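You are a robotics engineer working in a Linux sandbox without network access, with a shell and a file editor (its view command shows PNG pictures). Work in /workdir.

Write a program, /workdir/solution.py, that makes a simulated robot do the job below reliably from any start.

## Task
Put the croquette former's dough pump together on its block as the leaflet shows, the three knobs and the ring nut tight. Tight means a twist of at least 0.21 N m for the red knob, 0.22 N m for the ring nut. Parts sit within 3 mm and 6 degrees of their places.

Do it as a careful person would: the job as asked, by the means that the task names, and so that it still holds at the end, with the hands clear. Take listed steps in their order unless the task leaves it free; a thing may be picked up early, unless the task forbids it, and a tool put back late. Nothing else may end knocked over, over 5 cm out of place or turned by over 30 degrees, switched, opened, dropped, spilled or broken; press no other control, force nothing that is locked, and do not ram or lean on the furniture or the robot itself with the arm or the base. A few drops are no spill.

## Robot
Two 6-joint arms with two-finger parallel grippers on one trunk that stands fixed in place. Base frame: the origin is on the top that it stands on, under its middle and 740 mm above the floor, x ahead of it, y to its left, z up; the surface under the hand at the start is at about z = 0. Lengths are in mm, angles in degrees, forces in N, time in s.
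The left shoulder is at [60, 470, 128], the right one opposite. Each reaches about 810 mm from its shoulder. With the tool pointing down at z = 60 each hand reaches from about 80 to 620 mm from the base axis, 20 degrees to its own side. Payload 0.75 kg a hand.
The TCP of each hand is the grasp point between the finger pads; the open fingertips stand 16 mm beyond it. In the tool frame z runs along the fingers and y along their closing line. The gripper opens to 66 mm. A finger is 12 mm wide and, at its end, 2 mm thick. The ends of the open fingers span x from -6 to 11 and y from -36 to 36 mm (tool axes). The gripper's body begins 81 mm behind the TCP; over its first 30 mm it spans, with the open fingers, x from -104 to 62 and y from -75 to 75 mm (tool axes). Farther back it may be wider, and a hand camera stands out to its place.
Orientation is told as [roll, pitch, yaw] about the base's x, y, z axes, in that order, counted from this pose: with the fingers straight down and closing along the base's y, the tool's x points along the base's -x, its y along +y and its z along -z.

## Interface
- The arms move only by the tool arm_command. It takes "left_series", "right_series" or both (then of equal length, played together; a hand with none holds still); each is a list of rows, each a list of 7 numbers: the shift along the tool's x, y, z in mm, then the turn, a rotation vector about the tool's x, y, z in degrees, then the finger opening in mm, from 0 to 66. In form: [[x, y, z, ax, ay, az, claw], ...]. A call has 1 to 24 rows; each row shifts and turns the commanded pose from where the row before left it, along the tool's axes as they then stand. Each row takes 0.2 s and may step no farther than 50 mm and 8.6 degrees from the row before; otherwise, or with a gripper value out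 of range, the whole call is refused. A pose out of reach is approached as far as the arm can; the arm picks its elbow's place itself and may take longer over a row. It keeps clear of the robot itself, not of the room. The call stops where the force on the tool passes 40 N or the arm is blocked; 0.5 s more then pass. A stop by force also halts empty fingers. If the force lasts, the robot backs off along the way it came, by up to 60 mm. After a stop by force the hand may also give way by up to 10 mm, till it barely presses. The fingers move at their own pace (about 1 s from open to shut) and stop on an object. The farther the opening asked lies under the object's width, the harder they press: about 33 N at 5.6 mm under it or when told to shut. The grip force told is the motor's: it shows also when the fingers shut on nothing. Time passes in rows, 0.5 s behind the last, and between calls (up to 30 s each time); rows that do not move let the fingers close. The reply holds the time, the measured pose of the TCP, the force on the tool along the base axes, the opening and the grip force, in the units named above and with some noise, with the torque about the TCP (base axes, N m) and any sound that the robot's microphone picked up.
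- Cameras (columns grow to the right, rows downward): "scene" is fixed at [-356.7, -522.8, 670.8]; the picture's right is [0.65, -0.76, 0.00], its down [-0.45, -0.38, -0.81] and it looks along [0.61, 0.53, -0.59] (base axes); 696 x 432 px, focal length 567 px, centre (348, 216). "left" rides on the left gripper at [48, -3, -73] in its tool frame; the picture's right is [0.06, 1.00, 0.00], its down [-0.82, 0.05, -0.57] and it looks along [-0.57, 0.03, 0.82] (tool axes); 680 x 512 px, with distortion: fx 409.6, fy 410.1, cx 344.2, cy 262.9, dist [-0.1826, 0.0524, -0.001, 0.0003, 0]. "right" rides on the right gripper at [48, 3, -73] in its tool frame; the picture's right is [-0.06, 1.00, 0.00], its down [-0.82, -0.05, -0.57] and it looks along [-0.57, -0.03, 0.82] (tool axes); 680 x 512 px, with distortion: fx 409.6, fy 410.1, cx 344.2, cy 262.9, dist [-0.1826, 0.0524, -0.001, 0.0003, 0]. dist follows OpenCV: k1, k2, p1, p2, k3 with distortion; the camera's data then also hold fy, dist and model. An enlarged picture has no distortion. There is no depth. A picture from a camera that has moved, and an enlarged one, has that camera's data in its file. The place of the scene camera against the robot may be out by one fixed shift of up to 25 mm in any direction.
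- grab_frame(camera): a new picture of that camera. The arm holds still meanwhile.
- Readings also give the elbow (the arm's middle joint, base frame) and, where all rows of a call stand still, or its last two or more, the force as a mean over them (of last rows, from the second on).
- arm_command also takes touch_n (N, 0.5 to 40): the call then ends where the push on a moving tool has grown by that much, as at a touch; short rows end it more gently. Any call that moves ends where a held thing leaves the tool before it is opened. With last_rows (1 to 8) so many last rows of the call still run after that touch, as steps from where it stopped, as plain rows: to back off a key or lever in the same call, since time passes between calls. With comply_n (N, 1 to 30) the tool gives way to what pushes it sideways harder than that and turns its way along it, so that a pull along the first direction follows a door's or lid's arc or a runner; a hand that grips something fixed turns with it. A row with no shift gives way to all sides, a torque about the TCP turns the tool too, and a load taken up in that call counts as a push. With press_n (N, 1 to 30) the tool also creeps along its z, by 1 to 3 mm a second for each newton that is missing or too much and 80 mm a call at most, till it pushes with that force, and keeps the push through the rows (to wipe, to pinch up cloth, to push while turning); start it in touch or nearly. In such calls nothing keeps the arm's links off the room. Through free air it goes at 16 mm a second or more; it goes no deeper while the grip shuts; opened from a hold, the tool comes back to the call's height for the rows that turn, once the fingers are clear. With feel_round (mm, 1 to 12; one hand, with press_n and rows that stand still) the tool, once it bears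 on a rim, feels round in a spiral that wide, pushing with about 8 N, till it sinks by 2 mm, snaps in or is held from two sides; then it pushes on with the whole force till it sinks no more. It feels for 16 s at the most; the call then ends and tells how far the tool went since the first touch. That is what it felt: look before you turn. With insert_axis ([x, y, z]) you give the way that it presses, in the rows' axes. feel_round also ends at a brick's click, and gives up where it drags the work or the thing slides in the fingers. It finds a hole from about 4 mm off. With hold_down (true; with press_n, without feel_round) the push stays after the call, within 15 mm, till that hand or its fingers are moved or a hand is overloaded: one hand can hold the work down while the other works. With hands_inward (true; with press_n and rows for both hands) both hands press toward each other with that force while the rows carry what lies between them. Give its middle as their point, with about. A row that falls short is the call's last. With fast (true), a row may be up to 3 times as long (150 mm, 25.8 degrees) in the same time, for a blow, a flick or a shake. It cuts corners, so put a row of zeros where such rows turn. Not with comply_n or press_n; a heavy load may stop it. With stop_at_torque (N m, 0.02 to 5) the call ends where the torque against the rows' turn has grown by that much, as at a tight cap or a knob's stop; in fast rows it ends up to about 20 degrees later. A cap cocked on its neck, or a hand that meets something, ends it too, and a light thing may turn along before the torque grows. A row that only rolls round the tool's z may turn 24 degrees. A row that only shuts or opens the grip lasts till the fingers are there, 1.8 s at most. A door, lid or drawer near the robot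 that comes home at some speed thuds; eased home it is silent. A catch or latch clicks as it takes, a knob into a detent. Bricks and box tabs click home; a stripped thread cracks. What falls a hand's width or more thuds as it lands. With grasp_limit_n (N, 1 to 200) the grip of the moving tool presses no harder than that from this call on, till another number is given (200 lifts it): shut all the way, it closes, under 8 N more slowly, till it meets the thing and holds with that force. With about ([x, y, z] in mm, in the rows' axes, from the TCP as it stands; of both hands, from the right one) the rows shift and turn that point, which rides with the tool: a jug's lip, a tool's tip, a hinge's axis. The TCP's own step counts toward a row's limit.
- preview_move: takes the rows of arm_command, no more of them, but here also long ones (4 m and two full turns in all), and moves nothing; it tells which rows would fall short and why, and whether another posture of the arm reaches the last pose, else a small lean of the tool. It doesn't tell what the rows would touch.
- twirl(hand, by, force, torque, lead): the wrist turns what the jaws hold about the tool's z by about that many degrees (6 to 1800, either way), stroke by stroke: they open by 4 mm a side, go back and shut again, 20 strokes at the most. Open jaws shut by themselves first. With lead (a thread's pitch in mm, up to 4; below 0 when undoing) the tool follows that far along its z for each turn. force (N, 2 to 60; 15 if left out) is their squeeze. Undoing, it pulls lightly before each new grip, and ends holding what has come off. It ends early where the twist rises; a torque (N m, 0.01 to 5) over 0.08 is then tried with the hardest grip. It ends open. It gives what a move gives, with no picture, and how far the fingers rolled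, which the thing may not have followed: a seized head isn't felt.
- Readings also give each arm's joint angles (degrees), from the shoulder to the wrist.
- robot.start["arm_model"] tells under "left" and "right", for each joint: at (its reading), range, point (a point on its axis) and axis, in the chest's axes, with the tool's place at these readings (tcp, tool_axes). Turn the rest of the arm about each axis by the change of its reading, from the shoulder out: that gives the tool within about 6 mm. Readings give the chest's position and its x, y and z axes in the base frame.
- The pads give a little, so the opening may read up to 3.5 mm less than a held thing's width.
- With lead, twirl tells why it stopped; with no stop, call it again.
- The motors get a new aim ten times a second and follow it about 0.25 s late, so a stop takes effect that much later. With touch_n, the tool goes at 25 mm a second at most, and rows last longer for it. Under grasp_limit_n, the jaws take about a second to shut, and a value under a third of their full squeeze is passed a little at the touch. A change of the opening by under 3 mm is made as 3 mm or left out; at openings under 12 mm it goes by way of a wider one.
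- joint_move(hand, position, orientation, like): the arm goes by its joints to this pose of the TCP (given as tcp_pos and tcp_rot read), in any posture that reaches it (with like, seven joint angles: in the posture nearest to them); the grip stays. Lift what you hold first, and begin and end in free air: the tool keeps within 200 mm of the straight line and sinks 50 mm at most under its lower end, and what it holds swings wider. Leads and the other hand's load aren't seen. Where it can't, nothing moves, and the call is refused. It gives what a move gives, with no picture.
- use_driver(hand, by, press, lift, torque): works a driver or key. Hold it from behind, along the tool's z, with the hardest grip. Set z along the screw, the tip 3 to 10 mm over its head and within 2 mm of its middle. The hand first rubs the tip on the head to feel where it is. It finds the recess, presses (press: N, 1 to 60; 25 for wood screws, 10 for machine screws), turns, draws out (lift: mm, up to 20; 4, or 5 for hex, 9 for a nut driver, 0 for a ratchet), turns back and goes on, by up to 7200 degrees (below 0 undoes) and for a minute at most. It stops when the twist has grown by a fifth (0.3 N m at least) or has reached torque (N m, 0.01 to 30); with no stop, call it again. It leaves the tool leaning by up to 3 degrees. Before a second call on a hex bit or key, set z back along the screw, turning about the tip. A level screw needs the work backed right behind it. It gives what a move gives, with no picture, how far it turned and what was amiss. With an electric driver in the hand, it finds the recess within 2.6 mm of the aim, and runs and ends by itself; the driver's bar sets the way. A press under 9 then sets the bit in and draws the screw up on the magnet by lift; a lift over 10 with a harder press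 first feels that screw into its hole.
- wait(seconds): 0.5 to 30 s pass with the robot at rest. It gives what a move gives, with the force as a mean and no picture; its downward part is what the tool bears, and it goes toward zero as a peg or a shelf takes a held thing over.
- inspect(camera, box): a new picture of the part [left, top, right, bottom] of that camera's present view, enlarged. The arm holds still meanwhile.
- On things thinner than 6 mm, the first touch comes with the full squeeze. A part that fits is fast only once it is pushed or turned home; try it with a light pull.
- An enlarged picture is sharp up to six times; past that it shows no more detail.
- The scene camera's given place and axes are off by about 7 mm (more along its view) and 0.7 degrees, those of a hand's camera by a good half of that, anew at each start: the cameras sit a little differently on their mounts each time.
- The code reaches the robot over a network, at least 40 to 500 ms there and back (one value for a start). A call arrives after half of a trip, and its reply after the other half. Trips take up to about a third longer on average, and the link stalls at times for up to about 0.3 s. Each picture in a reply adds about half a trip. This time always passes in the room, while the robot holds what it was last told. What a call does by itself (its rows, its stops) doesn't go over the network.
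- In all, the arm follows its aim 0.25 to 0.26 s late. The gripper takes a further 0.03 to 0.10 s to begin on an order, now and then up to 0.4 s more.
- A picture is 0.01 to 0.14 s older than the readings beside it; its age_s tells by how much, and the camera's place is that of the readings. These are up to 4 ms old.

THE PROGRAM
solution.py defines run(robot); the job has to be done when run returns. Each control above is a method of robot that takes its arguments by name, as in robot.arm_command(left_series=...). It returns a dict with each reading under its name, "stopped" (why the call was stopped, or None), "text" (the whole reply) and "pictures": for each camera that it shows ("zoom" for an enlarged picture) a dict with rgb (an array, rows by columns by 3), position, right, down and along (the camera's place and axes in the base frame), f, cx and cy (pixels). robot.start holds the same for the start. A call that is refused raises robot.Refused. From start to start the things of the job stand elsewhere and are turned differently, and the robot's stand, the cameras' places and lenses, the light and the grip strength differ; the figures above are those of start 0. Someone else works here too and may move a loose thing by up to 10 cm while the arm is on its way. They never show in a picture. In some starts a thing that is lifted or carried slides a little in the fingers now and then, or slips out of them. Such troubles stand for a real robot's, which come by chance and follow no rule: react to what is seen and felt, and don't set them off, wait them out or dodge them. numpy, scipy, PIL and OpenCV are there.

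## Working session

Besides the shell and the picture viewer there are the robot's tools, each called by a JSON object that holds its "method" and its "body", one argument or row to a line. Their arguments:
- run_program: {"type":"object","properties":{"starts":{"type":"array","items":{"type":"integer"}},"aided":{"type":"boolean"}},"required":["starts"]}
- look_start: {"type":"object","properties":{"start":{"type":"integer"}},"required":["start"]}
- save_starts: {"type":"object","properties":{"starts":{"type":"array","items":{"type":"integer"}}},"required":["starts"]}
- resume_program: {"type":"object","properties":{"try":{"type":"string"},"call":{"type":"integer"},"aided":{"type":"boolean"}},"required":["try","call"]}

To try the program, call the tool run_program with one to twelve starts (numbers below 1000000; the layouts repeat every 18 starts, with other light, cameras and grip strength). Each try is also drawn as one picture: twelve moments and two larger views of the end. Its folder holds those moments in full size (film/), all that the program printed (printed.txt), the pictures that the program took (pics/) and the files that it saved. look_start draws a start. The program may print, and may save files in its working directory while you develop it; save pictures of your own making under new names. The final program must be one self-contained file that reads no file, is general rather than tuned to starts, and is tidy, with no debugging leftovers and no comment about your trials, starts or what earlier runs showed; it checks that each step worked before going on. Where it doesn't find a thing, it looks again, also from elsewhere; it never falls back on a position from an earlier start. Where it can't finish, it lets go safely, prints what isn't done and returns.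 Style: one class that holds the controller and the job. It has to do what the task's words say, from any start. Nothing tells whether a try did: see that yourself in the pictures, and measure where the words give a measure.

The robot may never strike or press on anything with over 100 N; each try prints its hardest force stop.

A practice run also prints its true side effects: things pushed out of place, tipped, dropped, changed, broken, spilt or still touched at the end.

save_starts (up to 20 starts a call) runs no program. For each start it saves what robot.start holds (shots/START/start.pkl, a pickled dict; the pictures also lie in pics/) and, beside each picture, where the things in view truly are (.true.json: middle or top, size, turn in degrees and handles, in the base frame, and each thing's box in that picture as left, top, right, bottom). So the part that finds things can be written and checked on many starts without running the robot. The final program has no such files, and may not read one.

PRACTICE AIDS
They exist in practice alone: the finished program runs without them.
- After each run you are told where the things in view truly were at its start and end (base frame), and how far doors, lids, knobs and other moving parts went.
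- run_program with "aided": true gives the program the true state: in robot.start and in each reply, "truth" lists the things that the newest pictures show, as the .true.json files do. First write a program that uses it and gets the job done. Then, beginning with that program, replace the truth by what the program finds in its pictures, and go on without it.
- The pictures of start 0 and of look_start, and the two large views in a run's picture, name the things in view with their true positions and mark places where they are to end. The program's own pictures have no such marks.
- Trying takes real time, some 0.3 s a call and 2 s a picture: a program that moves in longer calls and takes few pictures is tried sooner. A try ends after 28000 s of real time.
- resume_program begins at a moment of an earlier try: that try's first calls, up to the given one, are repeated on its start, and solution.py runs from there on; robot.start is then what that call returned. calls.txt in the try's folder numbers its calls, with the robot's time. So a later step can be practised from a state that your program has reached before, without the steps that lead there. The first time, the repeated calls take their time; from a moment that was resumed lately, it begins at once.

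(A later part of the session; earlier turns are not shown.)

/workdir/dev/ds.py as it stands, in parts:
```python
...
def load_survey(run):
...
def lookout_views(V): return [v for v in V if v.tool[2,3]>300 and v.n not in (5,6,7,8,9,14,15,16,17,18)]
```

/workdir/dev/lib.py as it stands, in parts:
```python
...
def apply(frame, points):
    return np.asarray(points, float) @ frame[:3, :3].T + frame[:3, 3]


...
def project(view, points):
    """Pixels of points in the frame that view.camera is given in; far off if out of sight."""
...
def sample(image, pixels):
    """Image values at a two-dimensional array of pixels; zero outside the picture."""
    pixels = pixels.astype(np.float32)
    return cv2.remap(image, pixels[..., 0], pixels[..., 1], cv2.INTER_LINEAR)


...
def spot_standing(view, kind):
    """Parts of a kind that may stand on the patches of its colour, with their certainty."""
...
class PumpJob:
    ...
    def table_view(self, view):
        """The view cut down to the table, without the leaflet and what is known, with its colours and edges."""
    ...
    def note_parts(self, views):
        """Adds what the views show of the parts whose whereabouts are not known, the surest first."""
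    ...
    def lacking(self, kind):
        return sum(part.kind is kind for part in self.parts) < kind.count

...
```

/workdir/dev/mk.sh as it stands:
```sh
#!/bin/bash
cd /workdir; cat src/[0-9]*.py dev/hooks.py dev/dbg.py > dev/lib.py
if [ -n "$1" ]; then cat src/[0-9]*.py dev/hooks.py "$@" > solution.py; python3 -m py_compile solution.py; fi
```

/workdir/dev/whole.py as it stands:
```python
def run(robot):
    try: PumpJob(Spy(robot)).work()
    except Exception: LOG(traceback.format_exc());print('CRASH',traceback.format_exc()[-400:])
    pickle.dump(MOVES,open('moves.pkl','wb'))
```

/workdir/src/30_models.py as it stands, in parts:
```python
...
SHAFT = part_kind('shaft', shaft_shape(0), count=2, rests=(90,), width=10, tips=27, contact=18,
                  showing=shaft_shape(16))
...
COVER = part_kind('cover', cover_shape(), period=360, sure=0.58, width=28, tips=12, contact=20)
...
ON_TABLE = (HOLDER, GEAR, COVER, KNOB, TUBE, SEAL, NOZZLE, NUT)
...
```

```bash
cd /workdir && cat src/70_hand.py src/80_job.py src/90_run.py; echo -------; cat dev/hooks.py dev/whole.py; echo ------; cat dev/x_tip.py
```

```text
    # ------------------------------------------------------------ handling a part

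    def examine(self, part, view):
        """Measures a loose part in a close view, and strikes it off if it is not there."""
        shape, start = part.kind.showing if part.origin else part.kind.shape, part.frame
        doubt, reaches = (4, 4, 0.2, 0.25, 0.25, 8), (14, 9, 5, 3, 2, 2)
        if part.hole is not None:
            holder = self.loose(HOLDER)[0]
            self.examine(holder, view)
            shape, start = SHAFT.showing, holder.frame @ pose(part.hole)
            doubt, reaches = (1, 1, 0.5, 0.3, 0.3, 1), (4, 3, 2)
        fit = fit_shape(view, shape, start, doubt, reaches)
        LOG('examine', part.kind.name, '%.2f' % fit.support, fit.count, step_between(start, fit.frame))  # dev
        DRAW(view, shape, fit.frame)  # dev
        CHECK(self, part.kind, fit.frame)  # dev
        if fit.support < 0.45:
            self.forget(part, 'is not where it was')
        part.frame = fit.frame

    def pick(self, option):
        arm, part, kind = option.arm, option.part, option.part.kind
        part.tried.append(option)
        arm.opening = min(WIDEST, kind.width + 16)
        self.travel(arm, self.hover_over(arm, kind, grasp_pose(kind, part.frame, option.yaw, option.pitch)))
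        self.examine(part, self.look(arm))
        grasp = grasp_pose(kind, part.frame, option.yaw, option.pitch)
        self.move(arm, grasp @ pose((0, 0, -3)), stride=12)
        self.settle(arm, grasp)
        if apply(grasp, FINGER_ENDS)[:, 2].min() < underside(kind, part.frame) + 1:
            self.move(arm, lifted(grasp, -PRESS), stride=2, free=False)
        spin = whole(yaw_of(inv(part.frame) @ arm.tool), 0 if is_tipped(part.frame) else kind.period)
        part.frame = part.frame @ upright((0, 0, 0), spin)
        grip = inv(arm.tool) @ part.frame
        self.set_fingers(arm, 0, grasp_limit_n=kind.squeeze)
        if not kind.width - 6 < arm.width < kind.width + 3:
            raise Setback(f'the fingers missed the {kind.name}')
        grip[1, 3] = 0
        if part.origin is None:
            part.origin = new_place(part.frame, 10 if part.hole is None else 21, kind is COVER, hole=part.hole)
        arm.held, part.grip, part.hole = part, grip, None
        self.move(arm, within_reach(arm.chain, lifted(arm.tool, 22), 1), stride=8)

    def measure_load(self, arm, view):
        """Measures how the part sits in the fingers, where it may have slid or swung."""
        part, close = arm.held, seen_from(view, arm.tool)
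        doubt = (1.5, 0.6, 0.3, 0.5, 0.5, 1) if part.kind is SEAL else (1.5, 0.6, 1.0, 0.6, 1.2, 3)

        def refit(grip, across, slide, swing, spin):
            pads = pose((2.5, 0, FINGERTIPS - part.kind.contact / 2))
            shift = pose((across, 0, 0) - slide * arm.tool[2, :3], turn((0, swing, 0)))
            start = pads @ shift @ inv(pads) @ grip @ upright((0, 0, 0), spin * bool(part.kind.period))
            return fit_shape(close, part.kind.held, start, doubt, (6, 4, 3, 2, 2))

        def merit(fit):
            change = step_between(part.grip, fit.frame)
            return fit.support - 0.012 * norm(change[:3]) - 0.012 * norm(change[3:5])

        fit = fit_shape(close, part.kind.held, part.grip, doubt, (9, 6, 4, 3, 2, 2))
        LOG('load', part.kind.name, '%.2f' % fit.support, fit.count, step_between(part.grip, fit.frame))  # dev
        for changes in (product((-2.5, 0, 2.5), (-3, 0, 3, 6, 9), (0, -9, 9), (0,)),
                        product((0,), (-1.5, 1.5), (0, -4, 4), (-8, -4, 4, 8))):
            if fit.support < 0.68:
                fit = max([fit, *(refit(fit.frame, *change) for change in changes)], key=merit)
                LOG('load wide', part.kind.name, '%.2f' % fit.support, fit.count, step_between(part.grip, fit.frame))  # dev
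        DRAW(view, part.kind.held, arm.tool @ fit.frame)  # dev
        CHECK(self, part.kind, arm.tool @ fit.frame)  # dev
        if fit.support > 0.3:
            part.grip = fit.frame
        return fit.support > 0.42

    def block_seen(self, arm, view):
        """The block's pose as this view has it, which takes in what the calibration misses here."""
        hidden = outlines_of(view, arm.held.kind.shape, arm.tool @ arm.held.grip)
        hidden += [outline for part in self.parts if part.home
                   for outline in outlines_of(view, part.kind.showing, part.frame)]
        free = without(view.free, hidden, 3)
        fit = fit_shape(view, BLOCK, self.block, (1, 1, 0.8, 0.2, 0.2, 0.3), (5, 3, 2, 2), free)
        LOG('block here', '%.2f' % fit.support, fit.count, step_between(self.block, fit.frame))  # dev
        DRAW(view, BLOCK, fit.frame, free)  # dev
        return fit.frame if fit.support > 0.5 and fit.count > 30 else self.block

    @staticmethod
    def holding_at(arm, place, yaw):
        """The tool pose that has the held part at a place, with the hand turned near to yaw."""
        spin = wrap(yaw - yaw_of(place.frame @ inv(arm.held.grip)))
        return spun(place.frame, whole(spin, arm.held.kind.period * place.keyed)) @ inv(arm.held.grip)

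    def line_up(self, arm, place, yaw, aside):
        """Brings the held part just over a place; gives the tool pose that has it seated."""
        seated = self.holding_at(arm, place, yaw)
        for _ in range(3):
            self.settle(arm, lifted(seated, place.rise + 2), arm.held.grip[:3, 3], 2.5)
            view = self.look(arm)
            if not self.measure_load(arm, view) and place.step:
                raise Setback(f'the {arm.held.kind.name} sits badly in the fingers')
            correction = self.block_seen(arm, view) @ inv(self.block) if place.step else np.eye(4)
            seated = correction @ self.holding_at(arm, place, yaw) @ pose((*aside, 0))
            miss = step_between(lifted(seated, place.rise) @ arm.held.grip, arm.tool @ arm.held.grip)
            LOG('miss', miss)  # dev
            if norm(miss[:2]) < 3 and norm(miss[3:]) < 3:
                break
        self.settle(arm, lifted(seated, place.rise - 1), arm.held.grip[:3, 3], 0.7)
        return seated

    def lower(self, arm, seated, rise):
        """Lowers the held part in stages, so as not to lean on it if it catches; True if it goes home."""
        foot = arm.held.grip[:3, 3]
        for height in np.linspace(rise, -PRESS, int(rise / 10) + 2)[1:]:
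            self.move(arm, lifted(seated, height), stride=3, free=False)
            to_go = apply(arm.tool, foot)[2] - apply(seated, foot)[2]
            LOG('to go %.1f of %.1f' % (to_go, height), (apply(arm.tool, foot) - apply(seated, foot))[:2])  # dev
            if to_go > max(6, height + 5) and arm.force[2] > 3:
                return False
        return True

    def put(self, arm, place, yaw):
        """Seats the held part at a place, aiming a little aside each time that it catches."""
        seated = self.holding_at(arm, place, yaw)
        self.travel(arm, lifted(seated, place.rise + 6))
        for aside in ((0, 0), (0, 0), (1, 0), (-1, 0), (0, 1), (0, -1)):
            seated = self.line_up(arm, place, yaw, aside)
            if self.lower(arm, seated, place.rise) or (place.step is None and place.hole is None):
                return seated
            LOG('CAUGHT')  # dev
            self.move(arm, lifted(seated, place.rise + 4), stride=8)
        raise Setback(f'the {arm.held.kind.name} does not go into its place')

    def let_go(self, arm, kind):
        """Opens the fingers and lifts them clear of the part."""
        part, arm.held = arm.held, None
        if part:
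            part.frame = arm.tool @ part.grip
        self.set_fingers(arm, kind.width + 10)
        clear = max(32, kind.shape.height - kind.tips + 12)
        self.move(arm, within_reach(arm.chain, lifted(arm.tool, clear), 3), stride=15)

    def set_down(self, arm, place, yaw):
        """Stands the held part on the table, or in the shaft block."""
        part = arm.held
        self.put(arm, place, yaw)
        self.let_go(arm, part.kind)
        part.frame, part.hole, part.origin = levelled(part.frame, place.frame), place.hole, None

    def height_in_pump(self, arm, part, place):
        """Looks at a part that was let go at a place; gives its foot's height over where it is to end."""
        kind, step, view = part.kind, place.step, self.look(arm)
        final = lifted(place.frame, step.final - step.release)
        if kind is SEAL:
            CHECK(self, kind, final)  # dev
            if colour_share(view, kind, final) < 0.1:
                self.forget(part, 'is not in its place')
            part.frame = final
            return 0.0
        turns = (0,) if kind.period in (0, 360) else np.arange(0, kind.period, 15)
        starts = [lifted(final, height) @ upright((0, 0, 0), spin)
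                  for height in np.arange(0, step.entry - step.final + 4, 4) for spin in turns]
        fit = max((fit_shape(view, kind.showing, start, (1.5, 1.5, 2, 1, 1, 6), (8, 5, 3, 2)) for start in starts),
                  key=lambda fit: fit.support * min(1.0, fit.count / 40) - 0.005 * fit.frame[2, 3])
        LOG('in pump', kind.name, '%.2f' % fit.support, fit.count, step_between(final, fit.frame))  # dev
        DRAW(view, kind.showing, fit.frame)  # dev
        CHECK(self, kind, fit.frame)  # dev
        if fit.support < 0.45:
            self.forget(part, 'is not in its place')
        part.frame = fit.frame
        if norm(fit.frame[:2, 3] - final[:2, 3]) > 3 or tilt_of(fit.frame) > 5:
            return np.inf
        return fit.frame[2, 3] - final[2, 3]

    # ------------------------------------------------------------ screwing

    def start_thread(self, arm, seated):
        """Turns the held part about its own axis, bearing on it, so that its thread takes."""
        part = arm.held
        part.turned = min(150, STROKE[1] - arm.roll)
        turning = [lifted(seated, -PRESS) @ part.grip @ upright((0, 0, 0), -spin) @ inv(part.grip)
                   for spin in np.linspace(0, part.turned, 7)[1:]]
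        self.move(arm, *turning, free=False)

    @staticmethod
    def screwing_pose(arm, part):
        """The tool pose, turned as the hand is now, that grips a part as far down as it has run."""
        step = part.home.step
        height = max(step.final, step.release - part.kind.pitch * part.turned / 360)
        return grasp_pose(part.kind, pose((*part.home.frame[:2, 3], height)), yaw_of(arm.tool), 0)

    def regrip(self, arm, part, squeeze, within):
        """Opens, turns the wrist back by whole lobes of a knob and grips again, on the part's axis."""
        if arm.opening == 0:
            self.set_fingers(arm, part.kind.width + 10)
        self.settle(arm, self.screwing_pose(arm, part), within=2.0)
        self.roll(arm, -60 * np.floor((arm.roll - STROKE[0]) / 60))
        self.settle(arm, self.screwing_pose(arm, part), within=within)
        self.set_fingers(arm, 0, grasp_limit_n=squeeze)
        if not part.kind.width - 6 < arm.width < part.kind.width + 4:
            raise Setback(f'the fingers missed the {part.kind.name}')

    def screw(self, arm, part, angle, **options):
        before = arm.roll
        arrived = self.roll(arm, angle, **options)
        part.turned += arm.roll - before
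        return arrived

    def tighten(self, arm, part, twist):
        """Turns on in small steps with the full grip; True once the wrist bears that twist."""
        self.regrip(arm, part, FULL_GRIP, 1.0)
        under_load = 0
        while arm.roll < STROKE[1] and under_load < 12:
            self.screw(arm, part, 3.5 if arm.twist > 0.16 else 10, pause=2)
            under_load += arm.twist > 0.22
            if arm.twist > twist:
                return True
        return False

    def run_down(self, arm, part):
        """Screws a part down in quick strokes, and slowly near its seat; True if it gets tight."""
        near_seat = 360 * part.kind.turns - 45
        for _ in range(part.kind.turns + 4):
            if part.turned > near_seat - 20:
                break
            self.regrip(arm, part, 11, 1.6)
            angle = min(near_seat - part.turned, STROKE[1] - arm.roll)
            if not self.screw(arm, part, angle, stop_at_torque=0.12) and self.tighten(arm, part, part.kind.tight + 0.21):
                return True
        return any(self.tighten(arm, part, part.kind.tight + margin) for margin in (0.21, 0.21, 0.18, 0.15))

    def screw_home(self, part):
        """Screws a started part down and tight, and checks that it has come down all the way."""
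        kind, place, arm = part.kind, part.home, part.home.arm
        self.make_room(arm)
        arm.opening = kind.width + 10
        grasp = self.screwing_pose(arm, part)
        if norm(grasp[:2, 3] - arm.tool[:2, 3]) > 4:
            self.travel(arm, lifted(grasp, 32))
        self.move(arm, grasp, stride=12)
        tight = self.run_down(arm, part)
        LOG('RUN DOWN', kind.name, tight, part.turned, arm.twist)  # dev
        self.let_go(arm, kind)
        height = self.height_in_pump(arm, part, place)
        part.done = tight and height < 3
        if not part.done:
            part.turned = 360 * (place.step.release - place.step.final - height) / kind.pitch
            if part.turned < 360:
                part.home = None
            raise Setback(f'the {kind.name} did not screw down')

    # ------------------------------------------------------------ the job

    def open_places(self, step):
        """The places of a step that have no part yet."""
        fitted = [part for part in self.parts if part.kind is step.kind and part.home]
        meshing = step.kind is GEAR and bool(fitted)
        yaw = GEAR.period / 2 - yaw_of(inv(self.block) @ fitted[0].frame) if meshing else 0
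        return [new_place(self.block @ upright((*spot, step.release), yaw), step.entry - step.release + 5,
                          meshing or step.kind is COVER, step, index)
                for index, spot in enumerate(step.spots) if all(part.home.index != index for part in fitted)]

    def fit_part(self, steps):
        """Takes one part to its place in the pump, or on its way there, and checks that it sits."""
        step, kind = steps[0], steps[0].kind
        if not self.loose(kind):
            for sought in (HOLDER, SHAFT) if kind is SHAFT else (kind,):
                self.search(sought)
            if not self.loose(kind):
                raise Setback(f'no {kind.name} was found')
        option = self.plan(steps)
        arm, part, place = option.arm, option.part, option.place
        self.pick(option)
        if place.step is None:
            self.set_down(arm, place, option.end_yaw)
            return
        seated = self.put(arm, place, option.end_yaw)
        if kind.pitch:
            self.start_thread(arm, seated)
        self.let_go(arm, kind)
        allowed = 3.5 + (step.release - step.final if kind.pitch else 0)
        if self.height_in_pump(arm, part, place) > allowed:
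            raise Setback(f'the {kind.name} does not sit right')
        part.home, part.done, place.arm = place, not kind.pitch, arm

    def free_hands(self):
        """Puts back what a hand holds, and opens fingers that are shut."""
        for arm in self.arms:
            if arm.held:
                self.set_down(arm, arm.held.origin, yaw_of(arm.tool))
            elif arm.opening == 0:
                self.set_fingers(arm, arm.width + 12)

    def unfinished(self, step):
        return len(step.spots) - sum(part.done for part in self.parts if part.kind is step.kind)

    def do_step(self, steps):
        """Does the first of the steps that remain."""
        step = steps[0]
        for _ in range(3 * len(step.spots) + PATIENCE):
            started = [part for part in self.parts if part.home and not part.done]
            try:
                self.free_hands()
                if started:
                    self.screw_home(started[0])
                else:
                    self.fit_part(steps)
            except Setback as setback:
                print(f'Setback: {setback}.')
                LOG('SETBACK', setback)  # dev
            STATE(self, step.kind.name)  # dev
            if not self.unfinished(step):
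                return
        raise Setback(f'the {step.kind.name} could not be fitted')

    def stand_back(self):
        """Leaves both hands empty and clear of the work."""
        for action in (self.free_hands, *(partial(self.park, arm) for arm in self.arms)):
            try:
                action()
            except (Setback, self.robot.Refused) as trouble:
                print(f'Could not stand back: {trouble}.')

    def work(self):
        try:
            self.survey()
            STATE(self, 'survey')  # dev
            for number in range(len(STEPS)):
                self.do_step(STEPS[number:])
        except (Setback, self.robot.Refused) as trouble:
            print(f'Stopped: {trouble}.')
        self.stand_back()
        left = [f'{self.unfinished(step)} x {step.kind.name}' for step in STEPS if self.unfinished(step)]
        print(f'Not done: {", ".join(left)}.' if left else 'The pump is put together.')


def run(robot):
    PumpJob(robot).work()
-------

import pickle,sys,os,time,traceback
np.set_printoptions(precision=2,suppress=True,linewidth=250)
OUT=[None];NPIC=[0];CALLS=[0];LAST={}
def LOG(*a):
    if OUT[0] is None: OUT[0]=open('out.txt','w')
    print('[%d %.0fs]'%(CALLS[0],LAST.get('t',0)),*a,file=OUT[0],flush=True)
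def SAVE(job,view):
    NPIC[0]+=1;a=view.arm
    d={k:v for k,v in vars(view).items() if k not in('arm','image','free')}
    d.update(hand=a.name,width=a.width,tool=a.tool,mount=a.mount,offsets=a.offsets,block=job.block,truth=LAST.get('truth'),held=getattr(a.held,'grip',None),heldkind=getattr(getattr(a.held,'kind',None),'name',None))
    pickle.dump(d,open('v%03d.pkl'%NPIC[0],'wb'));view.number=NPIC[0];LOG('picture',NPIC[0],a.name,'grain %.3f'%view.grain,*[('TIPPED',t['name'],t['centre'],t['tilt'],t['yaw']) for t in LAST.get('truth') or [] if t.get('tilt',0)>15 and t['name']!='leaflet'])
class Spy:
    def __init__(s,robot): s.r=robot;s.start=robot.start;s.Refused=robot.Refused;LAST['truth']=robot.start.get('truth')
    def __getattr__(s,name):
        f=getattr(s.r,name)
        def g(**k):
            CALLS[0]+=1;r=f(**k)
            for key in('t','truth'):
                if key in r and (key=='truth' or r[key]): LAST[key]=r[key]
            if name=='grab_frame' and 'truth' in r: ALLTRUTH.append(r['truth'])
            if name not in('arm_command','grab_frame'): LOG(name,{a:b for a,b in k.items() if 'series' not in a},' | '.join(l for l in r['text'].split('\n') if not any(w in l for w in('joint','elbow','chest','tcp_rot')) and not l.startswith({'left':'right','right':'left'}.get(k.get('hand'),'@')))[:900])
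            elif name=='arm_command' and any(w in r['text'].lower() for w in('sound','heard','click','thud','crack')): LOG('SOUND',r['text'][:900].replace('\n',' | '))
            return r
        return g
DRAWN={}
def DRAW(view,shape,frame,free=None):
    n=view.number
    if n not in DRAWN: DRAWN.clear();DRAWN[n]=[cv2.resize(np.ascontiguousarray(view.rgb[...,::-1]),None,fx=1.5,fy=1.5,interpolation=cv2.INTER_CUBIC),0]
    im,k=DRAWN[n];DRAWN[n][1]+=1
    for u in edge_pixels(view,shape,frame,view.free if free is None else free)[1]: cv2.circle(im,tuple(np.round(((u+.5)*1.5-.5)*16).astype(int)),8,[(0,255,0),(255,0,255),(255,255,0),(0,128,255)][k%4],-1,cv2.LINE_AA,4)
    cv2.imwrite('o%03d.jpg'%n,im,[1,90])
TN={'gear':'pump gear','filling tube':'filling tube','seal':'nozzle seal','nozzle':'dough nozzle','knob':'red knob','ring nut':'ring nut','shaft block':'shaft block','cover':'pump cover','shaft':'gear shaft'}
def middle(kind,frame): return apply(frame,(44.5 if kind is COVER else 0,0,kind.shape.height/2))
def GAUGE(job):
    T=[t for ts in ALLTRUTH for t in ts];A=[];B=[]
    for p in job.parts:
        c=[np.array(t['centre']) for t in T if t['name']==TN[p.kind.name]]
        if c:
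            m=middle(p.kind,p.frame);b=min(c,key=lambda c:norm(c-m))
            if norm(b-m)<20: A.append(m[:2]);B.append(b[:2])
    if len(A)<3: job.gauge=np.eye(4);return
    A,B=np.array(A),np.array(B);a,b=A-A.mean(0),B-B.mean(0);th=np.degrees(np.arctan2((a[:,0]*b[:,1]-a[:,1]*b[:,0]).sum(),(a*b).sum()))
    G=upright((0,0,0),th);G[:2,3]=B.mean(0)-G[:2,:2]@A.mean(0);job.gauge=G
    LOG('gauge',G[:2,3],th,'res',norm(A@G[:2,:2].T+G[:2,3]-B,axis=1),'true block',(G@job.block)[:2,3],yaw_of(G@job.block))
ALLTRUTH=[]
def CHECK(job,kind,frame):
    m=apply(job.gauge,middle(kind,frame));c=[t for t in LAST.get('truth') or [] if t['name']==TN[kind.name]]
    if c:
        t=min(c,key=lambda t:norm(t['centre']-m));LOG('  truth',kind.name,'in block',apply(inv(job.gauge@job.block),t['centre']),t['foot_top_z'],'yaw',t['yaw'],'tilt',t['tilt'],'est-true',m-t['centre'],'est tilt %.1f'%tilt_of(frame))
KINDS={k.name:k for k in(*ON_TABLE,SHAFT)}
class _P(pickle.Pickler):
    def persistent_id(s,o): return 'step%d'%[t is o for t in STEPS].index(True) if isinstance(o,Step) else next((n for n,k in KINDS.items() if o is k),None)
class _U(pickle.Unpickler):
    def persistent_load(s,n): return STEPS[int(n[4:])] if n.startswith('step') else KINDS[n]
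def STATE(job,tag=''):
    with open('state%03d.pkl'%CALLS[0],'wb') as f: _P(f).dump({k:v for k,v in vars(job).items() if k!='robot'})
    LOG('STATE',CALLS[0],tag)
def RESUME(robot,fn):
    job=PumpJob.__new__(PumpJob);job.robot=Spy(robot);vars(job).update(_U(open(fn,'rb')).load());CALLS[0]=int(fn[-7:-4])
    if 'left_tcp_pos' in robot.start: job.take_readings(robot.start)
    return job
MOVES=[]
def MOVED(arm,before,path,way,free,n):
    sag,play=sag_and_play(arm.chain,path[-1])
    MOVES.append(dict(arm=arm.name,before=before,goal=path[-1],end=arm.angles,way=way,free=free,n=n,sag=sag,play=play,friction=arm.friction,held=getattr(getattr(arm.held,'kind',None),'name',None),t=LAST.get('t'),call=CALLS[0]))
    if len(MOVES)%5==0: pickle.dump(MOVES,open('moves.pkl','wb'))
def upgrade(job):
    for a in job.arms: a.chain.upper_arm=norm(a.chain.points[2]-a.chain.points[1]);a.chain.forearm=norm(a.chain.points[4]-a.chain.points[2])
    return job
def run(robot):
    try: PumpJob(Spy(robot)).work()
    except Exception: LOG(traceback.format_exc());print('CRASH',traceback.format_exc()[-400:])
    pickle.dump(MOVES,open('moves.pkl','wb'))
------
def tip(job,part,tilt,rng):
    kind=part.kind;pts=job.obstacles()
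    S=[upright((x,y,0)) for x,y in zip(rng.uniform(100,560,400),rng.uniform(-450,450,400))]
    S=[s for s in S if norm(pts[:,:2]-s[:2,3],axis=1).min()>kind.shape.height+25 and min(norm(s[:2,3]-a.chain.shoulder[:2]) for a in job.arms)<540][:12]
    O=list(job.options(part,[new_place(s@resting(kind,w*tilt),10) for s in S for w in(1,-1)]))
    for o in O: o.cost+=rng.uniform(0,8)
    o=job.choose(O)
    if o is None: LOG('TIP impossible',kind.name,tilt);return False
    job.pick(o);job.set_down(o.arm,o.place,o.end_yaw);return True
def practise(job,cases,rng):
    for kind,tilts in cases:
        n=[s.kind for s in STEPS].index(kind);LOG('CASE',kind.name,tilts)
        try:
            part=job.loose(kind)[0]
            for t in tilts:
                if not tip(job,part,t,rng): break
        except Setback as s: LOG('SETBACK in tipping',s)
        try: job.free_hands();job.forget(part,'is tipped')
        except Setback as s: pass
        others=job.loose(kind);count=len([p for p in job.parts if p.home]);LOG('RECOVER',kind.name,tilts)
        real=job.loose;job.loose=lambda k:[p for p in real(k) if not any(p is o for o in others)]
        for _ in range(6):
            try: job.free_hands();job.fit_part(STEPS[n:n+1])
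            except Setback as s: LOG('SETBACK',s)
            if len([p for p in job.parts if p.home])>count: break
        del job.loose
        LOG('RESULT',kind.name,tilts,'ok' if len([p for p in job.parts if p.home])>count else 'FAILED',_+1)
def cases_for(rng):
    return [(SHAFT,[90]),(SHAFT,[90]),(GEAR,[[90],[90,126],[90,180]][rng.integers(3)]),(KNOB,[59]),(KNOB,[90]),(KNOB,[90,180]),(TUBE,[101]),(NOZZLE,[[48],[48,108],[48,108],[48,108,180]][rng.integers(4)]),(NUT,[[90],[90,180]][rng.integers(2)])]
def run(robot):
    job=PumpJob(Spy(robot));rng=np.random.default_rng(int(abs(robot.start['left_tcp_pos'][0])*10))
    try:
        job.survey();STATE(job);practise(job,cases_for(rng),rng);job.stand_back()
    except Exception: LOG(traceback.format_exc());print('CRASH',traceback.format_exc()[-400:])
```

```bash
cd /workdir && cat dev/sp2.py; echo ----; cat dev/ds.py; ls runs/ | tr '\n' ' '
```

```text
from ds import *
from collections import defaultdict
lib.LOG=lambda *a:None
def one(run):
    job,V,P=load_survey(run);R=[];t0=time.time()
    for v in lookout_views(V):
        free=v.free=job.table_part(v);colours=colour_masks(v,free);field=edge_field(v.image,2*v.grain,.8)
        for kind in ON_TABLE:
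            if kind is COVER and len(sys.argv)<2: continue
            fits=list(spot_cover(v) if kind is COVER else spot_by_colour(v,kind,field,colours));used=set()
            for k,F in P:
                if k is not kind: continue
                px=project(v,apply(F,k.shape.corners));vis=(sample(free,px[None])[0]>.5).mean()
                m=[i for i,f in enumerate(fits) if norm(f.frame[:2,3]-F[:2,3])<7];used|=set(m)
                if vis>.98: R.append((run,v.n,kind.name,1,max([fits[i].score for i in m]+[0]),*F[:2,3],norm(F[:3,3]-v.camera[:3,3])))
            for i,f in enumerate(fits):
                if i not in used: R.append((run,v.n,kind.name,0,f.score,*f.frame[:2,3],min(norm(f.frame[:2,3]-F[:2,3]) for k,F in P)))
    return R,time.time()-t0
if __name__=='__main__':
    from multiprocessing import Pool
    cv2.setNumThreads(1)
    O=Pool(2).map(one,sorted(glob.glob('/workdir/runs/019_*')));R=[r for o,_ in O for r in o];pickle.dump(R,open('/tmp/sp2.pkl','wb'));print('cpu',[round(t) for _,t in O])
    for kind in ON_TABLE:
        a=np.array([r[4] for r in R if r[2]==kind.name and r[3]]);b=np.sort([r[4] for r in R if r[2]==kind.name and not r[3]])[::-1]
        if len(a): print('%-13s'%kind.name,len(a),'true pct',np.percentile(a,[0,2,5,10,25,50]),'<.38: %d'%(a<.38).sum(),' false',len(b),b[:8])
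----
from lib import *
import lib
def load_job(run,which=-1):
    fn=sorted(glob.glob(run+'/state*.pkl'))[which]
    job=PumpJob.__new__(PumpJob);vars(job).update(lib._U(open(fn,'rb')).load());return upgrade(job)
def load_survey(run):
    job=load_job(run);V=[]
    for f in sorted(glob.glob(run+'/v*.pkl')):
        v=load_view(f);v.arm=job.arms[v.hand=='right'];v.camera=job.camera_at(v.arm,v.angles);v.n=int(f[-7:-4]);V.append(v)
    T={}
    for ts in pickle.load(open(run+'/truth.pkl','rb')):
        for t in ts: T[t['name'],*t['centre']]=t
    inv_={v:KINDS[k] for k,v in TN.items()};P=[]
    for t in T.values():
        if t['name'] not in inv_ or t['name']=='gear shaft': continue
        k=inv_[t['name']]
        P.append((k,inv(job.gauge)@upright((*t['centre'][:2],0),t['yaw']+90*(k is COVER))@pose((-44.5*(k is COVER),0,0))))
    return job,V,P
def lookout_views(V): return [v for v in V if v.tool[2,3]>300 and v.n not in (5,6,7,8,9,14,15,16,17,18)]
002_start0 003_start0 004_start0 004_start3 005_start3 006_start1 006_start2 006_start4 006_start5 007_start0 008_start0 009_start1 009_start2 010_start2 011_start2 012_start3 012_start4 012_start5 013_start2 014_start1 014_start2 014_start4 014_start5 015_start2 015_start3 016_start0 016_start1 016_start2 016_start3 016_start4 016_start5 017_start7 018_start0 018_start1 018_start13 018_start3 018_start5 018_start7 019_start13 019_start20 019_start24 019_start26 019_start27 019_start28 019_start29 019_start3 019_start30 019_start32 019_start33 019_start34 020_start13 020_start39 020_start42 020_start44 020_start45 020_start46 020_start47 020_start48 020_start50 020_start51 020_start52 020_start53 021_start2 021_start53 021_start6 021_start9 022_start0 023_start0 
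```

```bash
cd /workdir && cat dev/fake3.py; echo ----; cat dev/sp4.py
```

```text
import sys,pickle,os,json,glob
sys.path.insert(0,'/workdir');os.makedirs('/tmp/fake',exist_ok=True);os.chdir('/tmp/fake')
import solution as S
from solution import *
class Fake:
    class Refused(Exception): pass
    def __init__(s,n):
        s.start=pickle.load(open(f'/workdir/shots/{n}/start.pkl','rb'));s.r=dict(s.start);s.ch={h:arm_chain(s.start,h) for h in('left','right')};s.t=0;s.hint=0;s.strokes=0;s.r['stopped']=None;s.r['text']=''
        s.q={h:np.array(s.r[h+'_joint angles'])[JOINTS] for h in s.ch};s.c={h:s.q[h]+sag_and_play(s.ch[h],s.q[h])[0] for h in s.ch}
    def arm_command(s,**k):
        s.r['stopped']=None
        for h in s.ch:
            rows=k.get(h+'_series',[]);assert len(rows)<=24
            for row in rows:
                assert norm(row[:3])<=50 and (norm(row[3:6])<=8.6 or (norm(row[:5])==0 and abs(row[5])<=24)),row
                c=solve_angles(s.ch[h],forward(s.ch[h],s.c[h])[0]@pose(row[:3],turn(row[3:6])),s.c[h]);assert c is not None,'IK'
                s.c[h]=c;sag,play=sag_and_play(s.ch[h],s.q[h])
                for _ in range(2): s.q[h]=np.clip(s.q[h],c-sag-play,c-sag+play);sag,play=sag_and_play(s.ch[h],s.q[h])
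                s.r[h+'_gripper_width']=row[6] or s.hint;s.t+=.2
            q=np.zeros(7);q[JOINTS]=s.q[h];T=forward(s.ch[h],s.q[h])[0]
            s.r[h+'_joint angles']=q;s.r[h+'_tcp_pos']=T[:3,3];s.r[h+'_tcp_rot']=Rotation.from_matrix(T[:3,:3]@FINGERS_DOWN).as_euler('xyz',degrees=True)
            s.r[h+"_wrist_torque"]=[0,0,0.5 if len(rows)==3 and abs(rows[0][5])>3 and np.random.rand()<.3 else 0.05]
            if 0:
                s.strokes=(s.strokes+1)%4
                if s.strokes==0: s.r['stopped']='torque';s.r[h+'_wrist_torque']=[0,0,.5]
        s.t+=.5;s.r['t']=s.t;return dict(s.r)
    def preview_move(s,**k): return dict(text='')
S.fit_shape=lambda view,shape,start,*a,**k:SimpleNamespace(frame=start,support=0.9-0.001*start[2,3],count=99)
S.colour_share=lambda *a:1;S.DRAW=S.CHECK=S.STATE=lambda *a:None;S.outlines_of=lambda *a:[]
class Job(PumpJob):
    def look(s,arm): return SimpleNamespace(camera=np.eye(4),free=np.ones((4,4)))
    def pick(s,o):
        s.robot.r.hint=o.part.kind.width;print('  ',o.part.kind.name,o.arm.name[0],'%.1f'%o.cost,o.pitch,'RELAY %s'%o.place.frame[:2,3] if o.place.step is None else '',end=';');super().pick(o)
    def screw_home(s,p): s.robot.r.hint=p.kind.width;super().screw_home(p)
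    def survey(s):
        T={}
        for f in glob.glob(f'/workdir/shots/{s.n}/**/*.true.json',recursive=True):
            d=json.load(open(f))
            for t in (d if isinstance(d,list) else d['things']): T[t['name'],*t['centre']]=t
        inv_={v:KINDS[k] for k,v in TN.items()}
        for t in T.values():
            if t['name']=='leaflet': s.leaflet=upright((*t['centre'][:2],0),t['yaw']+90)@pose((-96,0,0));continue
            k=inv_[t['name']]
            if k is SHAFT: continue
            F=upright((*t['centre'][:2],0),t['yaw']+90*(k is COVER))@pose((-44.5*(k is COVER),0,0));s.parts.append(new_part(k,F))
            if k is HOLDER: s.parts+=[new_part(SHAFT,F@pose(h),h) for h in HOLDER_HOLES]
        def room(b): return min(norm(apply(p.frame,p.kind.shape.rims[:,:3])[:,None,:2]-(BLOCK.rims[::5,:2]+b),axis=2).min() for p in s.parts)
        b=max([(307,3),(307,50),(257,50),(257,0)],key=room);s.block=upright((*b,0));print('start',s.n,b,[k.name for k in ON_TABLE if s.lacking(k)],end=':')
    def search(s,kind): pass
for n in map(int,sys.argv[1:]):
    f=Fake(n);j=Job(Spy(f));j.n=n;t0=time.time();j.work();print('   t',round(f.t),'cpu',round(time.time()-t0))
----
from ds import *
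from itertools import groupby
lib.LOG=lambda *a:None
def one(run):
    job=load_job(run,0);D=pickle.load(open(run+'/drops.pkl','rb'));out=[]
    for k,G in groupby(D,key=lambda d:d[1]):
        G=list(G);kind=KINDS[k];t,m=G[-1][2:]
        # the part nearest to the source of the drop is struck off; earlier dropped ones are put where they lie
        cand=[p for p in job.loose(kind) if not getattr(p,'gone',0)]
        src=[l for l in open(run+'/out.txt') if 'DROPPED '+k in l][sum(getattr(p,'gone',0) for p in job.loose(kind))]
        was=np.array(src.split('from [')[1].split(']')[0].split(),float);at=np.array(src.split('at [')[1].split(']')[0].split(),float)
        p=min(cand,key=lambda p:norm(p.frame[:2,3]-was));job.parts=[q for q in job.parts if q is not p];p.frame=pose(at);job.missed=[p]
        V=[job.table_view(load_view(run+'/v%03d.pkl'%n)) for n,*_ in G[:3]];t0=time.time()
        F=sorted([f for f in job.spot(V) if f[1].kind is kind and not any(same_spot(f[1],o) for o in job.parts)],key=lambda f:-f[0]);S=[];seen=set()
        for s,q in F:
            e=middle(kind,q.frame)-m;key=(round(tilt_of(q.frame)),norm(e[:2])<20,round(q.frame[2,3]))
            if key in seen: continue
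            seen.add(key);S.append('%d/z%d:%.2f(%.1f)'%(key[0],key[2],s,norm(e[:2])))
        out.append('%s %-8s tilt %3.0f z %2.0f %4.1fs  '%(run[-1:],k[:8],t['tilt'],t['centre'][2],time.time()-t0)+' '.join(S[:6]))
        good=[q for s,q in F if norm((middle(kind,q.frame)-m)[:2])<20];q=good[0] if good else new_part(kind,pose((*m[:2],0)));q.gone=1;job.parts.append(q)
    return out
if __name__=='__main__':
    from multiprocessing import Pool
    cv2.setNumThreads(1)
    for o in Pool(2).map(one,sorted(glob.glob('/workdir/runs/021_start[269]'))): print('\n'.join(o))
```

```bash
cd /workdir && cat > dev/sp2.py <<'EOF'
from ds import *
lib.LOG=lambda *a:None
def one(run):
    job,V,P=load_survey(run);R=[];t0=time.time();job.parts=[];job.missed=[]
    L=lookout_views(V)
    for v in L:
        w=job.table_view(v)
        for kind in ON_TABLE:
            if kind is COVER: continue
            fits=list(spot_standing(w,kind));used=set()
            for k,F in P:
                if k is not kind: continue
                px=project(v,apply(F,k.shape.corners));vis=(sample(w.free,px[None])[0]>.5).mean()
                m=[i for i,f in enumerate(fits) if norm(f[1].frame[:2,3]-F[:2,3])<7];used|=set(m)
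                if vis>.98: R.append((run,v.n,kind.name,1,max([fits[i][0] for i in m]+[0]),*F[:2,3],norm(F[:3,3]-v.camera[:3,3])))
            for i,f in enumerate(fits):
                if i not in used: R.append((run,v.n,kind.name,0,f[0],*f[1].frame[:2,3],min(norm(f[1].frame[:2,3]-F[:2,3]) for k,F in P)))
    t1=time.time();job.note_parts(L);err=[]
    for p in job.parts:
        if p.kind is SHAFT: continue
        e=min([norm(p.frame[:2,3]-F[:2,3]) for k,F in P if k is p.kind]+[999]);err.append(e)
    print(run[-12:],len(L),'lacking',[k.name for k in ON_TABLE if job.lacking(k)],'max err %.1f'%max(err),'cpu %.0f'%(time.time()-t1),flush=True)
    return R,time.time()-t0
if __name__=='__main__':
    from multiprocessing import Pool
    cv2.setNumThreads(1)
    O=Pool(2).map(one,sorted(glob.glob('/workdir/runs/019_*')));R=[r for o,_ in O for r in o];pickle.dump(R,open('/tmp/sp2.pkl','wb'));print('cpu',[round(t) for _,t in O])
    for kind in ON_TABLE:
        a=np.array([r[4] for r in R if r[2]==kind.name and r[3]]);b=np.sort([r[4] for r in R if r[2]==kind.name and not r[3]])[::-1]
        if len(a): print('%-13s'%kind.name,len(a),'true pct',np.percentile(a,[0,2,5,10,25,50]),'<1: %d'%(a<1).sum(),' false',len(b),b[:8])
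EOF
bash dev/mk.sh dev/whole.py && cd dev && time python3 sp2.py
```

```text
/019_start24 16 lacking [] max err 1.7 cpu 27
/019_start13 16 lacking [] max err 1.7 cpu 29
/019_start20 16 lacking [] max err 2.3 cpu 23
/019_start26 16 lacking [] max err 2.3 cpu 28
/019_start27 16 lacking [] max err 2.4 cpu 26
/019_start29 16 lacking [] max err 2.2 cpu 29
/019_start28 16 lacking [] max err 0.7 cpu 25
s/019_start3 21 lacking [] max err 1.9 cpu 36
/019_start30 16 lacking [] max err 1.9 cpu 28
/019_start33 16 lacking [] max err 1.6 cpu 25
/019_start32 16 lacking [] max err 3.8 cpu 24
/019_start34 16 lacking [] max err 1.7 cpu 22
cpu [46, 35, 43, 45, 40, 39, 46, 55, 44, 37, 37, 34]
shaft block   41 true pct [1.16 1.21 1.27 1.35 1.45 1.58] <1: 0  false 42 [0.96 0.96 0.9  0.89 0.8  0.8  0.79 0.78]
gear          108 true pct [0.   1.15 1.25 1.29 1.36 1.44] <1: 1  false 338 [0.87 0.86 0.83 0.83 0.82 0.78 0.77 0.75]
knob          181 true pct [0.   1.18 1.3  1.4  1.48 1.55] <1: 2  false 2 [0.57 0.24]
filling tube  59 true pct [1.3  1.32 1.34 1.39 1.48 1.58] <1: 0  false 139 [0.93 0.78 0.7  0.6  0.6  0.58 0.58 0.58]
seal          65 true pct [1.53 1.57 1.59 1.67 1.78 1.85] <1: 0  false 0 []
nozzle        50 true pct [1.26 1.31 1.44 1.55 1.63 1.7 ] <1: 0  false 562 [0.89 0.89 0.83 0.8  0.8  0.79 0.77 0.77]
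ring nut      65 true pct [0.91 1.27 1.32 1.34 1.38 1.46] <1: 1  false 205 [0.87 0.87 0.86 0.84 0.81 0.79 0.77 0.77]
real	4m22.716s
user	8m15.933s
sys	0m5.389s
```

```bash
cd /workdir && time python3 dev/fake3.py 0 1 2 3 4 5 2>&1 | cut -c1-600; bash dev/mk.sh dev/x_tip.py
```

```text
start 0 (307, 50) []:   shaft r 1.5 -7 ;   shaft r 2.8 -14 ;   gear r 2.0 -7 ;   gear r 5.6 -21 ;   cover l 2.8 0 ;   knob l 0.0 0 ;   knob l 0.0 0 ;   knob l 0.0 0 ;   filling tube l 3.3 -14 ;   seal r 7.1 -7 ;   nozzle r 5.2 -14 ;   ring nut r 10.6 21 RELAY [ 160. -180.];   ring nut r 0.8 0 ;The pump is put together.
   t 627 cpu 14
start 1 (307, 50) []:   shaft r 1.5 -7 ;   shaft r 2.8 -14 ;   gear r 2.1 -7 ;   gear r 4.5 -14 ;   cover l 2.2 -7 ;   knob l 0.0 0 ;   knob r 0.0 0 ;   knob l 0.0 0 ;   filling tube r 2.4 0 ;   seal r 6.4 0 ;   nozzle r 8.7 7 ;   ring nut r 0.8 0 ;The pump is put together.
   t 610 cpu 13
start 2 (307, 3) []:   shaft r 1.0 0 ;   shaft r 1.3 0 ;   gear r 1.7 0 ;   gear l 2.2 -7 ;   cover l 3.1 0 ;   knob l 0.0 0 ;   knob r 0.0 0 ;   knob l 0.7 0 ;   filling tube r 1.0 0 ;   seal r 8.9 7 ;   nozzle r 3.8 -14 ;   ring nut r 0.8 0 ;The pump is put together.
   t 602 cpu 12
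start 3 (257, 50) []:   shaft r 1.0 0 ;   shaft r 1.7 -7 ;   gear r 1.8 0 ;   gear r 2.8 -7 ;   cover l 1.8 0 ;   knob l 0.0 0 ;   knob l 0.1 0 ;   knob l 0.4 0 ;   filling tube l 1.4 -7 ;   seal r 7.0 -7 ;   nozzle r 2.0 0 ;   ring nut r 8.3 14 RELAY [ 160. -140.];   ring nut r 2.3 0 ;The pump is put together.
   t 622 cpu 12
start 4 (307, 3) []:   shaft r 1.0 0 ;   shaft r 1.3 0 ;   gear r 1.7 0 ;   gear r 2.0 -7 ;   cover l 0.9 0 ;   knob l 0.0 0 ;   knob l 1.0 0 ;   knob r 9.2 -21 RELAY [ 160. -180.];   knob r 0.0 0 ;   filling tube r 2.6 -14 ;   seal r 6.6 0 ;   nozzle r 2.0 0 ;   ring nut r 0.9 0 ;The pump is put together.
   t 605 cpu 13
start 5 (307, 3) []:   shaft r 1.0 0 ;   shaft r 1.3 0 ;   gear l 1.7 0 ;   gear r 1.9 0 ;   cover l 0.3 0 ;   knob l 0.0 0 ;   knob l 2.0 0 ;   knob r 6.0 0 ;   filling tube l 5.0 -21 ;   seal r 6.9 -7 ;   nozzle r 2.2 0 ;   ring nut r 0.9 0 ;The pump is put together.
   t 622 cpu 14
real	1m19.223s
user	1m18.946s
sys	0m0.203s
```

{"method": "run_program", "body": {
  "starts": [2,4,8,11],
  "aided": true
}}

```text
start 2: the program ran to its end; ended at 2424 s after 961 calls; force stops 0; side effects: none; picture: runs/024_start2/film.png
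truly, at the start (base frame, mm): pump gear middle [471.0, 59.0, 16.0], turned 14.0 degrees; pump gear middle [407.0, -184.0, 16.0], turned -32.0 degrees; pump cover middle [130.0, 169.0, 17.0], turned 94.0 degrees; filling tube middle [497.0, -393.0, 24.0], turned -72.0 degrees; nozzle seal middle [206.0, -435.0, 3.0], turned -151.0 degrees; dough nozzle middle [554.0, -181.0, 18.0], turned -71.0 degrees; red knob middle [483.0, -140.0, 12.0], turned 47.0 degrees; red knob middle [360.0, 454.0, 12.0], turned -28.0 degrees; red knob middle [291.0, 157.0, 12.0], turned 122.0 degrees; ring nut middle [415.0, -299.0, 8.0], turned 68.0 degrees; shaft block middle [203.0, -225.0, 10.0], turned -122.0 degrees; leaflet middle [658.0, 89.0, 133.0], turned -88.0 degrees
truly, at the end (base frame, mm): gear shaft middle [307.0, 21.0, 28.0], turned 41.0 degrees; pump gear middle [308.0, -21.0, 36.0], turned 6.0 degrees; gear shaft middle [308.0, -20.0, 28.0], turned 116.0 degrees; pump gear middle [407.0, -184.0, 16.0], turned -32.0 degrees; pump cover middle [130.0, 169.0, 17.0], turned 94.0 degrees; nozzle seal middle [206.0, -435.0, 3.0], turned -151.0 degrees; dough nozzle middle [345.0, -75.0, 75.0], turned 45.0 degrees; red knob middle [259.0, -68.0, 65.0], turned -7.0 degrees; red knob middle [483.0, 407.0, 15.0], turned -90.0 degrees; red knob middle [259.0, 68.0, 65.0], turned 33.0 degrees; ring nut middle [411.0, -309.0, 8.0], turned 69.0 degrees; shaft block middle [204.0, -223.0, 10.0], turned -121.0 degrees

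start 4: the program ran to its end; ended at 3532 s after 1367 calls; force stops 0; side effects: none; picture: runs/024_start4/film.png
truly, at the start (base frame, mm): gear shaft middle [260.0, -168.0, 28.0], turned -82.0 degrees; pump gear middle [358.0, -227.0, 16.0], turned -168.0 degrees; gear shaft middle [268.0, -227.0, 28.0], turned -82.0 degrees; pump gear middle [478.0, -183.0, 16.0], turned 138.0 degrees; pump cover middle [281.0, 216.0, 17.0], turned 7.0 degrees; filling tube middle [449.0, -26.0, 24.0], turned -118.0 degrees; nozzle seal middle [481.0, -110.0, 3.0], turned -155.0 degrees; dough nozzle middle [369.0, -394.0, 18.0], turned -97.0 degrees; red knob middle [316.0, 425.0, 12.0], turned -165.0 degrees; red knob middle [459.0, 31.0, 12.0], turned 134.0 degrees; red knob middle [489.0, 125.0, 12.0], turned -165.0 degrees; ring nut middle [265.0, -312.0, 8.0], turned -130.0 degrees; shaft block middle [264.0, -197.0, 10.0], turned -82.0 degrees; leaflet middle [656.0, -1.0, 133.0], turned -88.0 degrees
truly, at the end (base frame, mm): gear shaft middle [307.0, -20.0, 28.0], turned 143.0 degrees; pump gear middle [358.0, -227.0, 16.0], turned -168.0 degrees; gear shaft middle [307.0, 21.0, 28.0], turned -62.0 degrees; pump gear middle [308.0, -20.0, 36.0], turned -157.0 degrees; pump cover middle [281.0, 216.0, 17.0], turned 7.0 degrees; filling tube middle [345.0, -75.0, 70.0], turned -165.0 degrees; nozzle seal middle [481.0, -110.0, 3.0], turned -155.0 degrees; dough nozzle middle [177.0, -152.0, 21.0], turned -132.0 degrees; red knob middle [316.0, 425.0, 12.0], turned -165.0 degrees; red knob middle [459.0, 29.0, 12.0], turned 176.0 degrees; red knob middle [259.0, 68.0, 65.0], turned 92.0 degrees; ring nut middle [345.0, -75.0, 70.0],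 turned 33.0 degrees; shaft block middle [265.0, -196.0, 10.0], turned -82.0 degrees

start 8: the program ran to its end; ended at 2189 s after 829 calls; force stops 0; side effects: none; picture: runs/024_start8/film.png
truly, at the start (base frame, mm): gear shaft middle [315.0, -227.0, 28.0], turned -80.0 degrees; pump gear middle [210.0, -472.0, 16.0], turned 20.0 degrees; gear shaft middle [325.0, -287.0, 28.0], turned -80.0 degrees; pump gear middle [167.0, -110.0, 16.0], turned -172.0 degrees; pump cover middle [236.0, 303.0, 17.0], turned -76.0 degrees; filling tube middle [472.0, -231.0, 24.0], turned -23.0 degrees; nozzle seal middle [150.0, -298.0, 3.0], turned -94.0 degrees; dough nozzle middle [401.0, 110.0, 18.0], turned -119.0 degrees; red knob middle [292.0, 463.0, 12.0], turned 6.0 degrees; red knob middle [409.0, -123.0, 12.0], turned 58.0 degrees; red knob middle [247.0, 145.0, 12.0], turned 122.0 degrees; ring nut middle [385.0, -456.0, 8.0], turned 91.0 degrees; shaft block middle [320.0, -257.0, 10.0], turned -80.0 degrees
truly, at the end (base frame, mm): gear shaft middle [466.0, -365.0, 5.0], turned -165.0 degrees; pump gear middle [308.0, 21.0, 36.0], turned -9.0 degrees; pump gear middle [167.0, -110.0, 16.0], turned -172.0 degrees; pump cover middle [236.0, 303.0, 17.0], turned -76.0 degrees; filling tube middle [345.0, -75.0, 70.0], turned 6.0 degrees; nozzle seal middle [150.0, -298.0, 3.0], turned -94.0 degrees; dough nozzle middle [345.0, -76.0, 75.0], turned -134.0 degrees; red knob middle [357.0, 0.0, 65.0], turned 80.0 degrees; red knob middle [398.0, -243.0, 12.0], turned -116.0 degrees; red knob middle [259.0, 68.0, 64.0], turned -59.0 degrees; ring nut middle [345.0, -75.0, 70.0], turned 126.0 degrees; shaft block middle [323.0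, -255.0, 10.0], turned -79.0 degrees

start 11: the program ran to its end; ended at 2056 s after 914 calls; force stops 0; side effects: none; picture: runs/024_start11/film.png
truly, at the start (base frame, mm): gear shaft middle [310.0, -136.0, 28.0], turned -95.0 degrees; pump gear middle [215.0, -232.0, 16.0], turned 40.0 degrees; gear shaft middle [305.0, -196.0, 28.0], turned -95.0 degrees; pump gear middle [387.0, -157.0, 16.0], turned 17.0 degrees; pump cover middle [247.0, 411.0, 17.0], turned 107.0 degrees; filling tube middle [104.0, -4.0, 24.0], turned -9.0 degrees; nozzle seal middle [382.0, 20.0, 3.0], turned -139.0 degrees; dough nozzle middle [255.0, -62.0, 18.0], turned -107.0 degrees; red knob middle [445.0, 120.0, 12.0], turned 7.0 degrees; red knob middle [282.0, 245.0, 12.0], turned -170.0 degrees; red knob middle [117.0, 243.0, 12.0], turned 112.0 degrees; ring nut middle [229.0, -328.0, 8.0], turned 132.0 degrees; shaft block middle [307.0, -166.0, 10.0], turned -95.0 degrees; leaflet middle [593.0, 69.0, 133.0], turned -85.0 degrees
truly, at the end (base frame, mm): gear shaft middle [257.0, 80.0, 28.0], turned 86.0 degrees; pump gear middle [215.0, -232.0, 16.0], turned 40.0 degrees; gear shaft middle [422.0, -304.0, 5.0], turned 25.0 degrees; pump gear middle [258.0, 119.0, 36.0], turned 8.0 degrees; pump cover middle [247.0, 411.0, 17.0], turned 107.0 degrees; filling tube middle [295.0, 25.0, 70.0], turned -87.0 degrees; nozzle seal middle [382.0, 20.0, 3.0], turned -139.0 degrees; dough nozzle middle [295.0, 25.0, 75.0], turned -164.0 degrees; red knob middle [307.0, 100.0, 65.0], turned 23.0 degrees; red knob middle [209.0, 32.0, 65.0], turned 96.0 degrees; red knob middle [209.0, 168.0, 64.0], turned -43.0 degrees; ring nut middle [508.0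, -368.0, 24.0], turned -167.0 degrees; shaft block middle [306.0, -167.0, 10.0], turned -93.0 degrees
```

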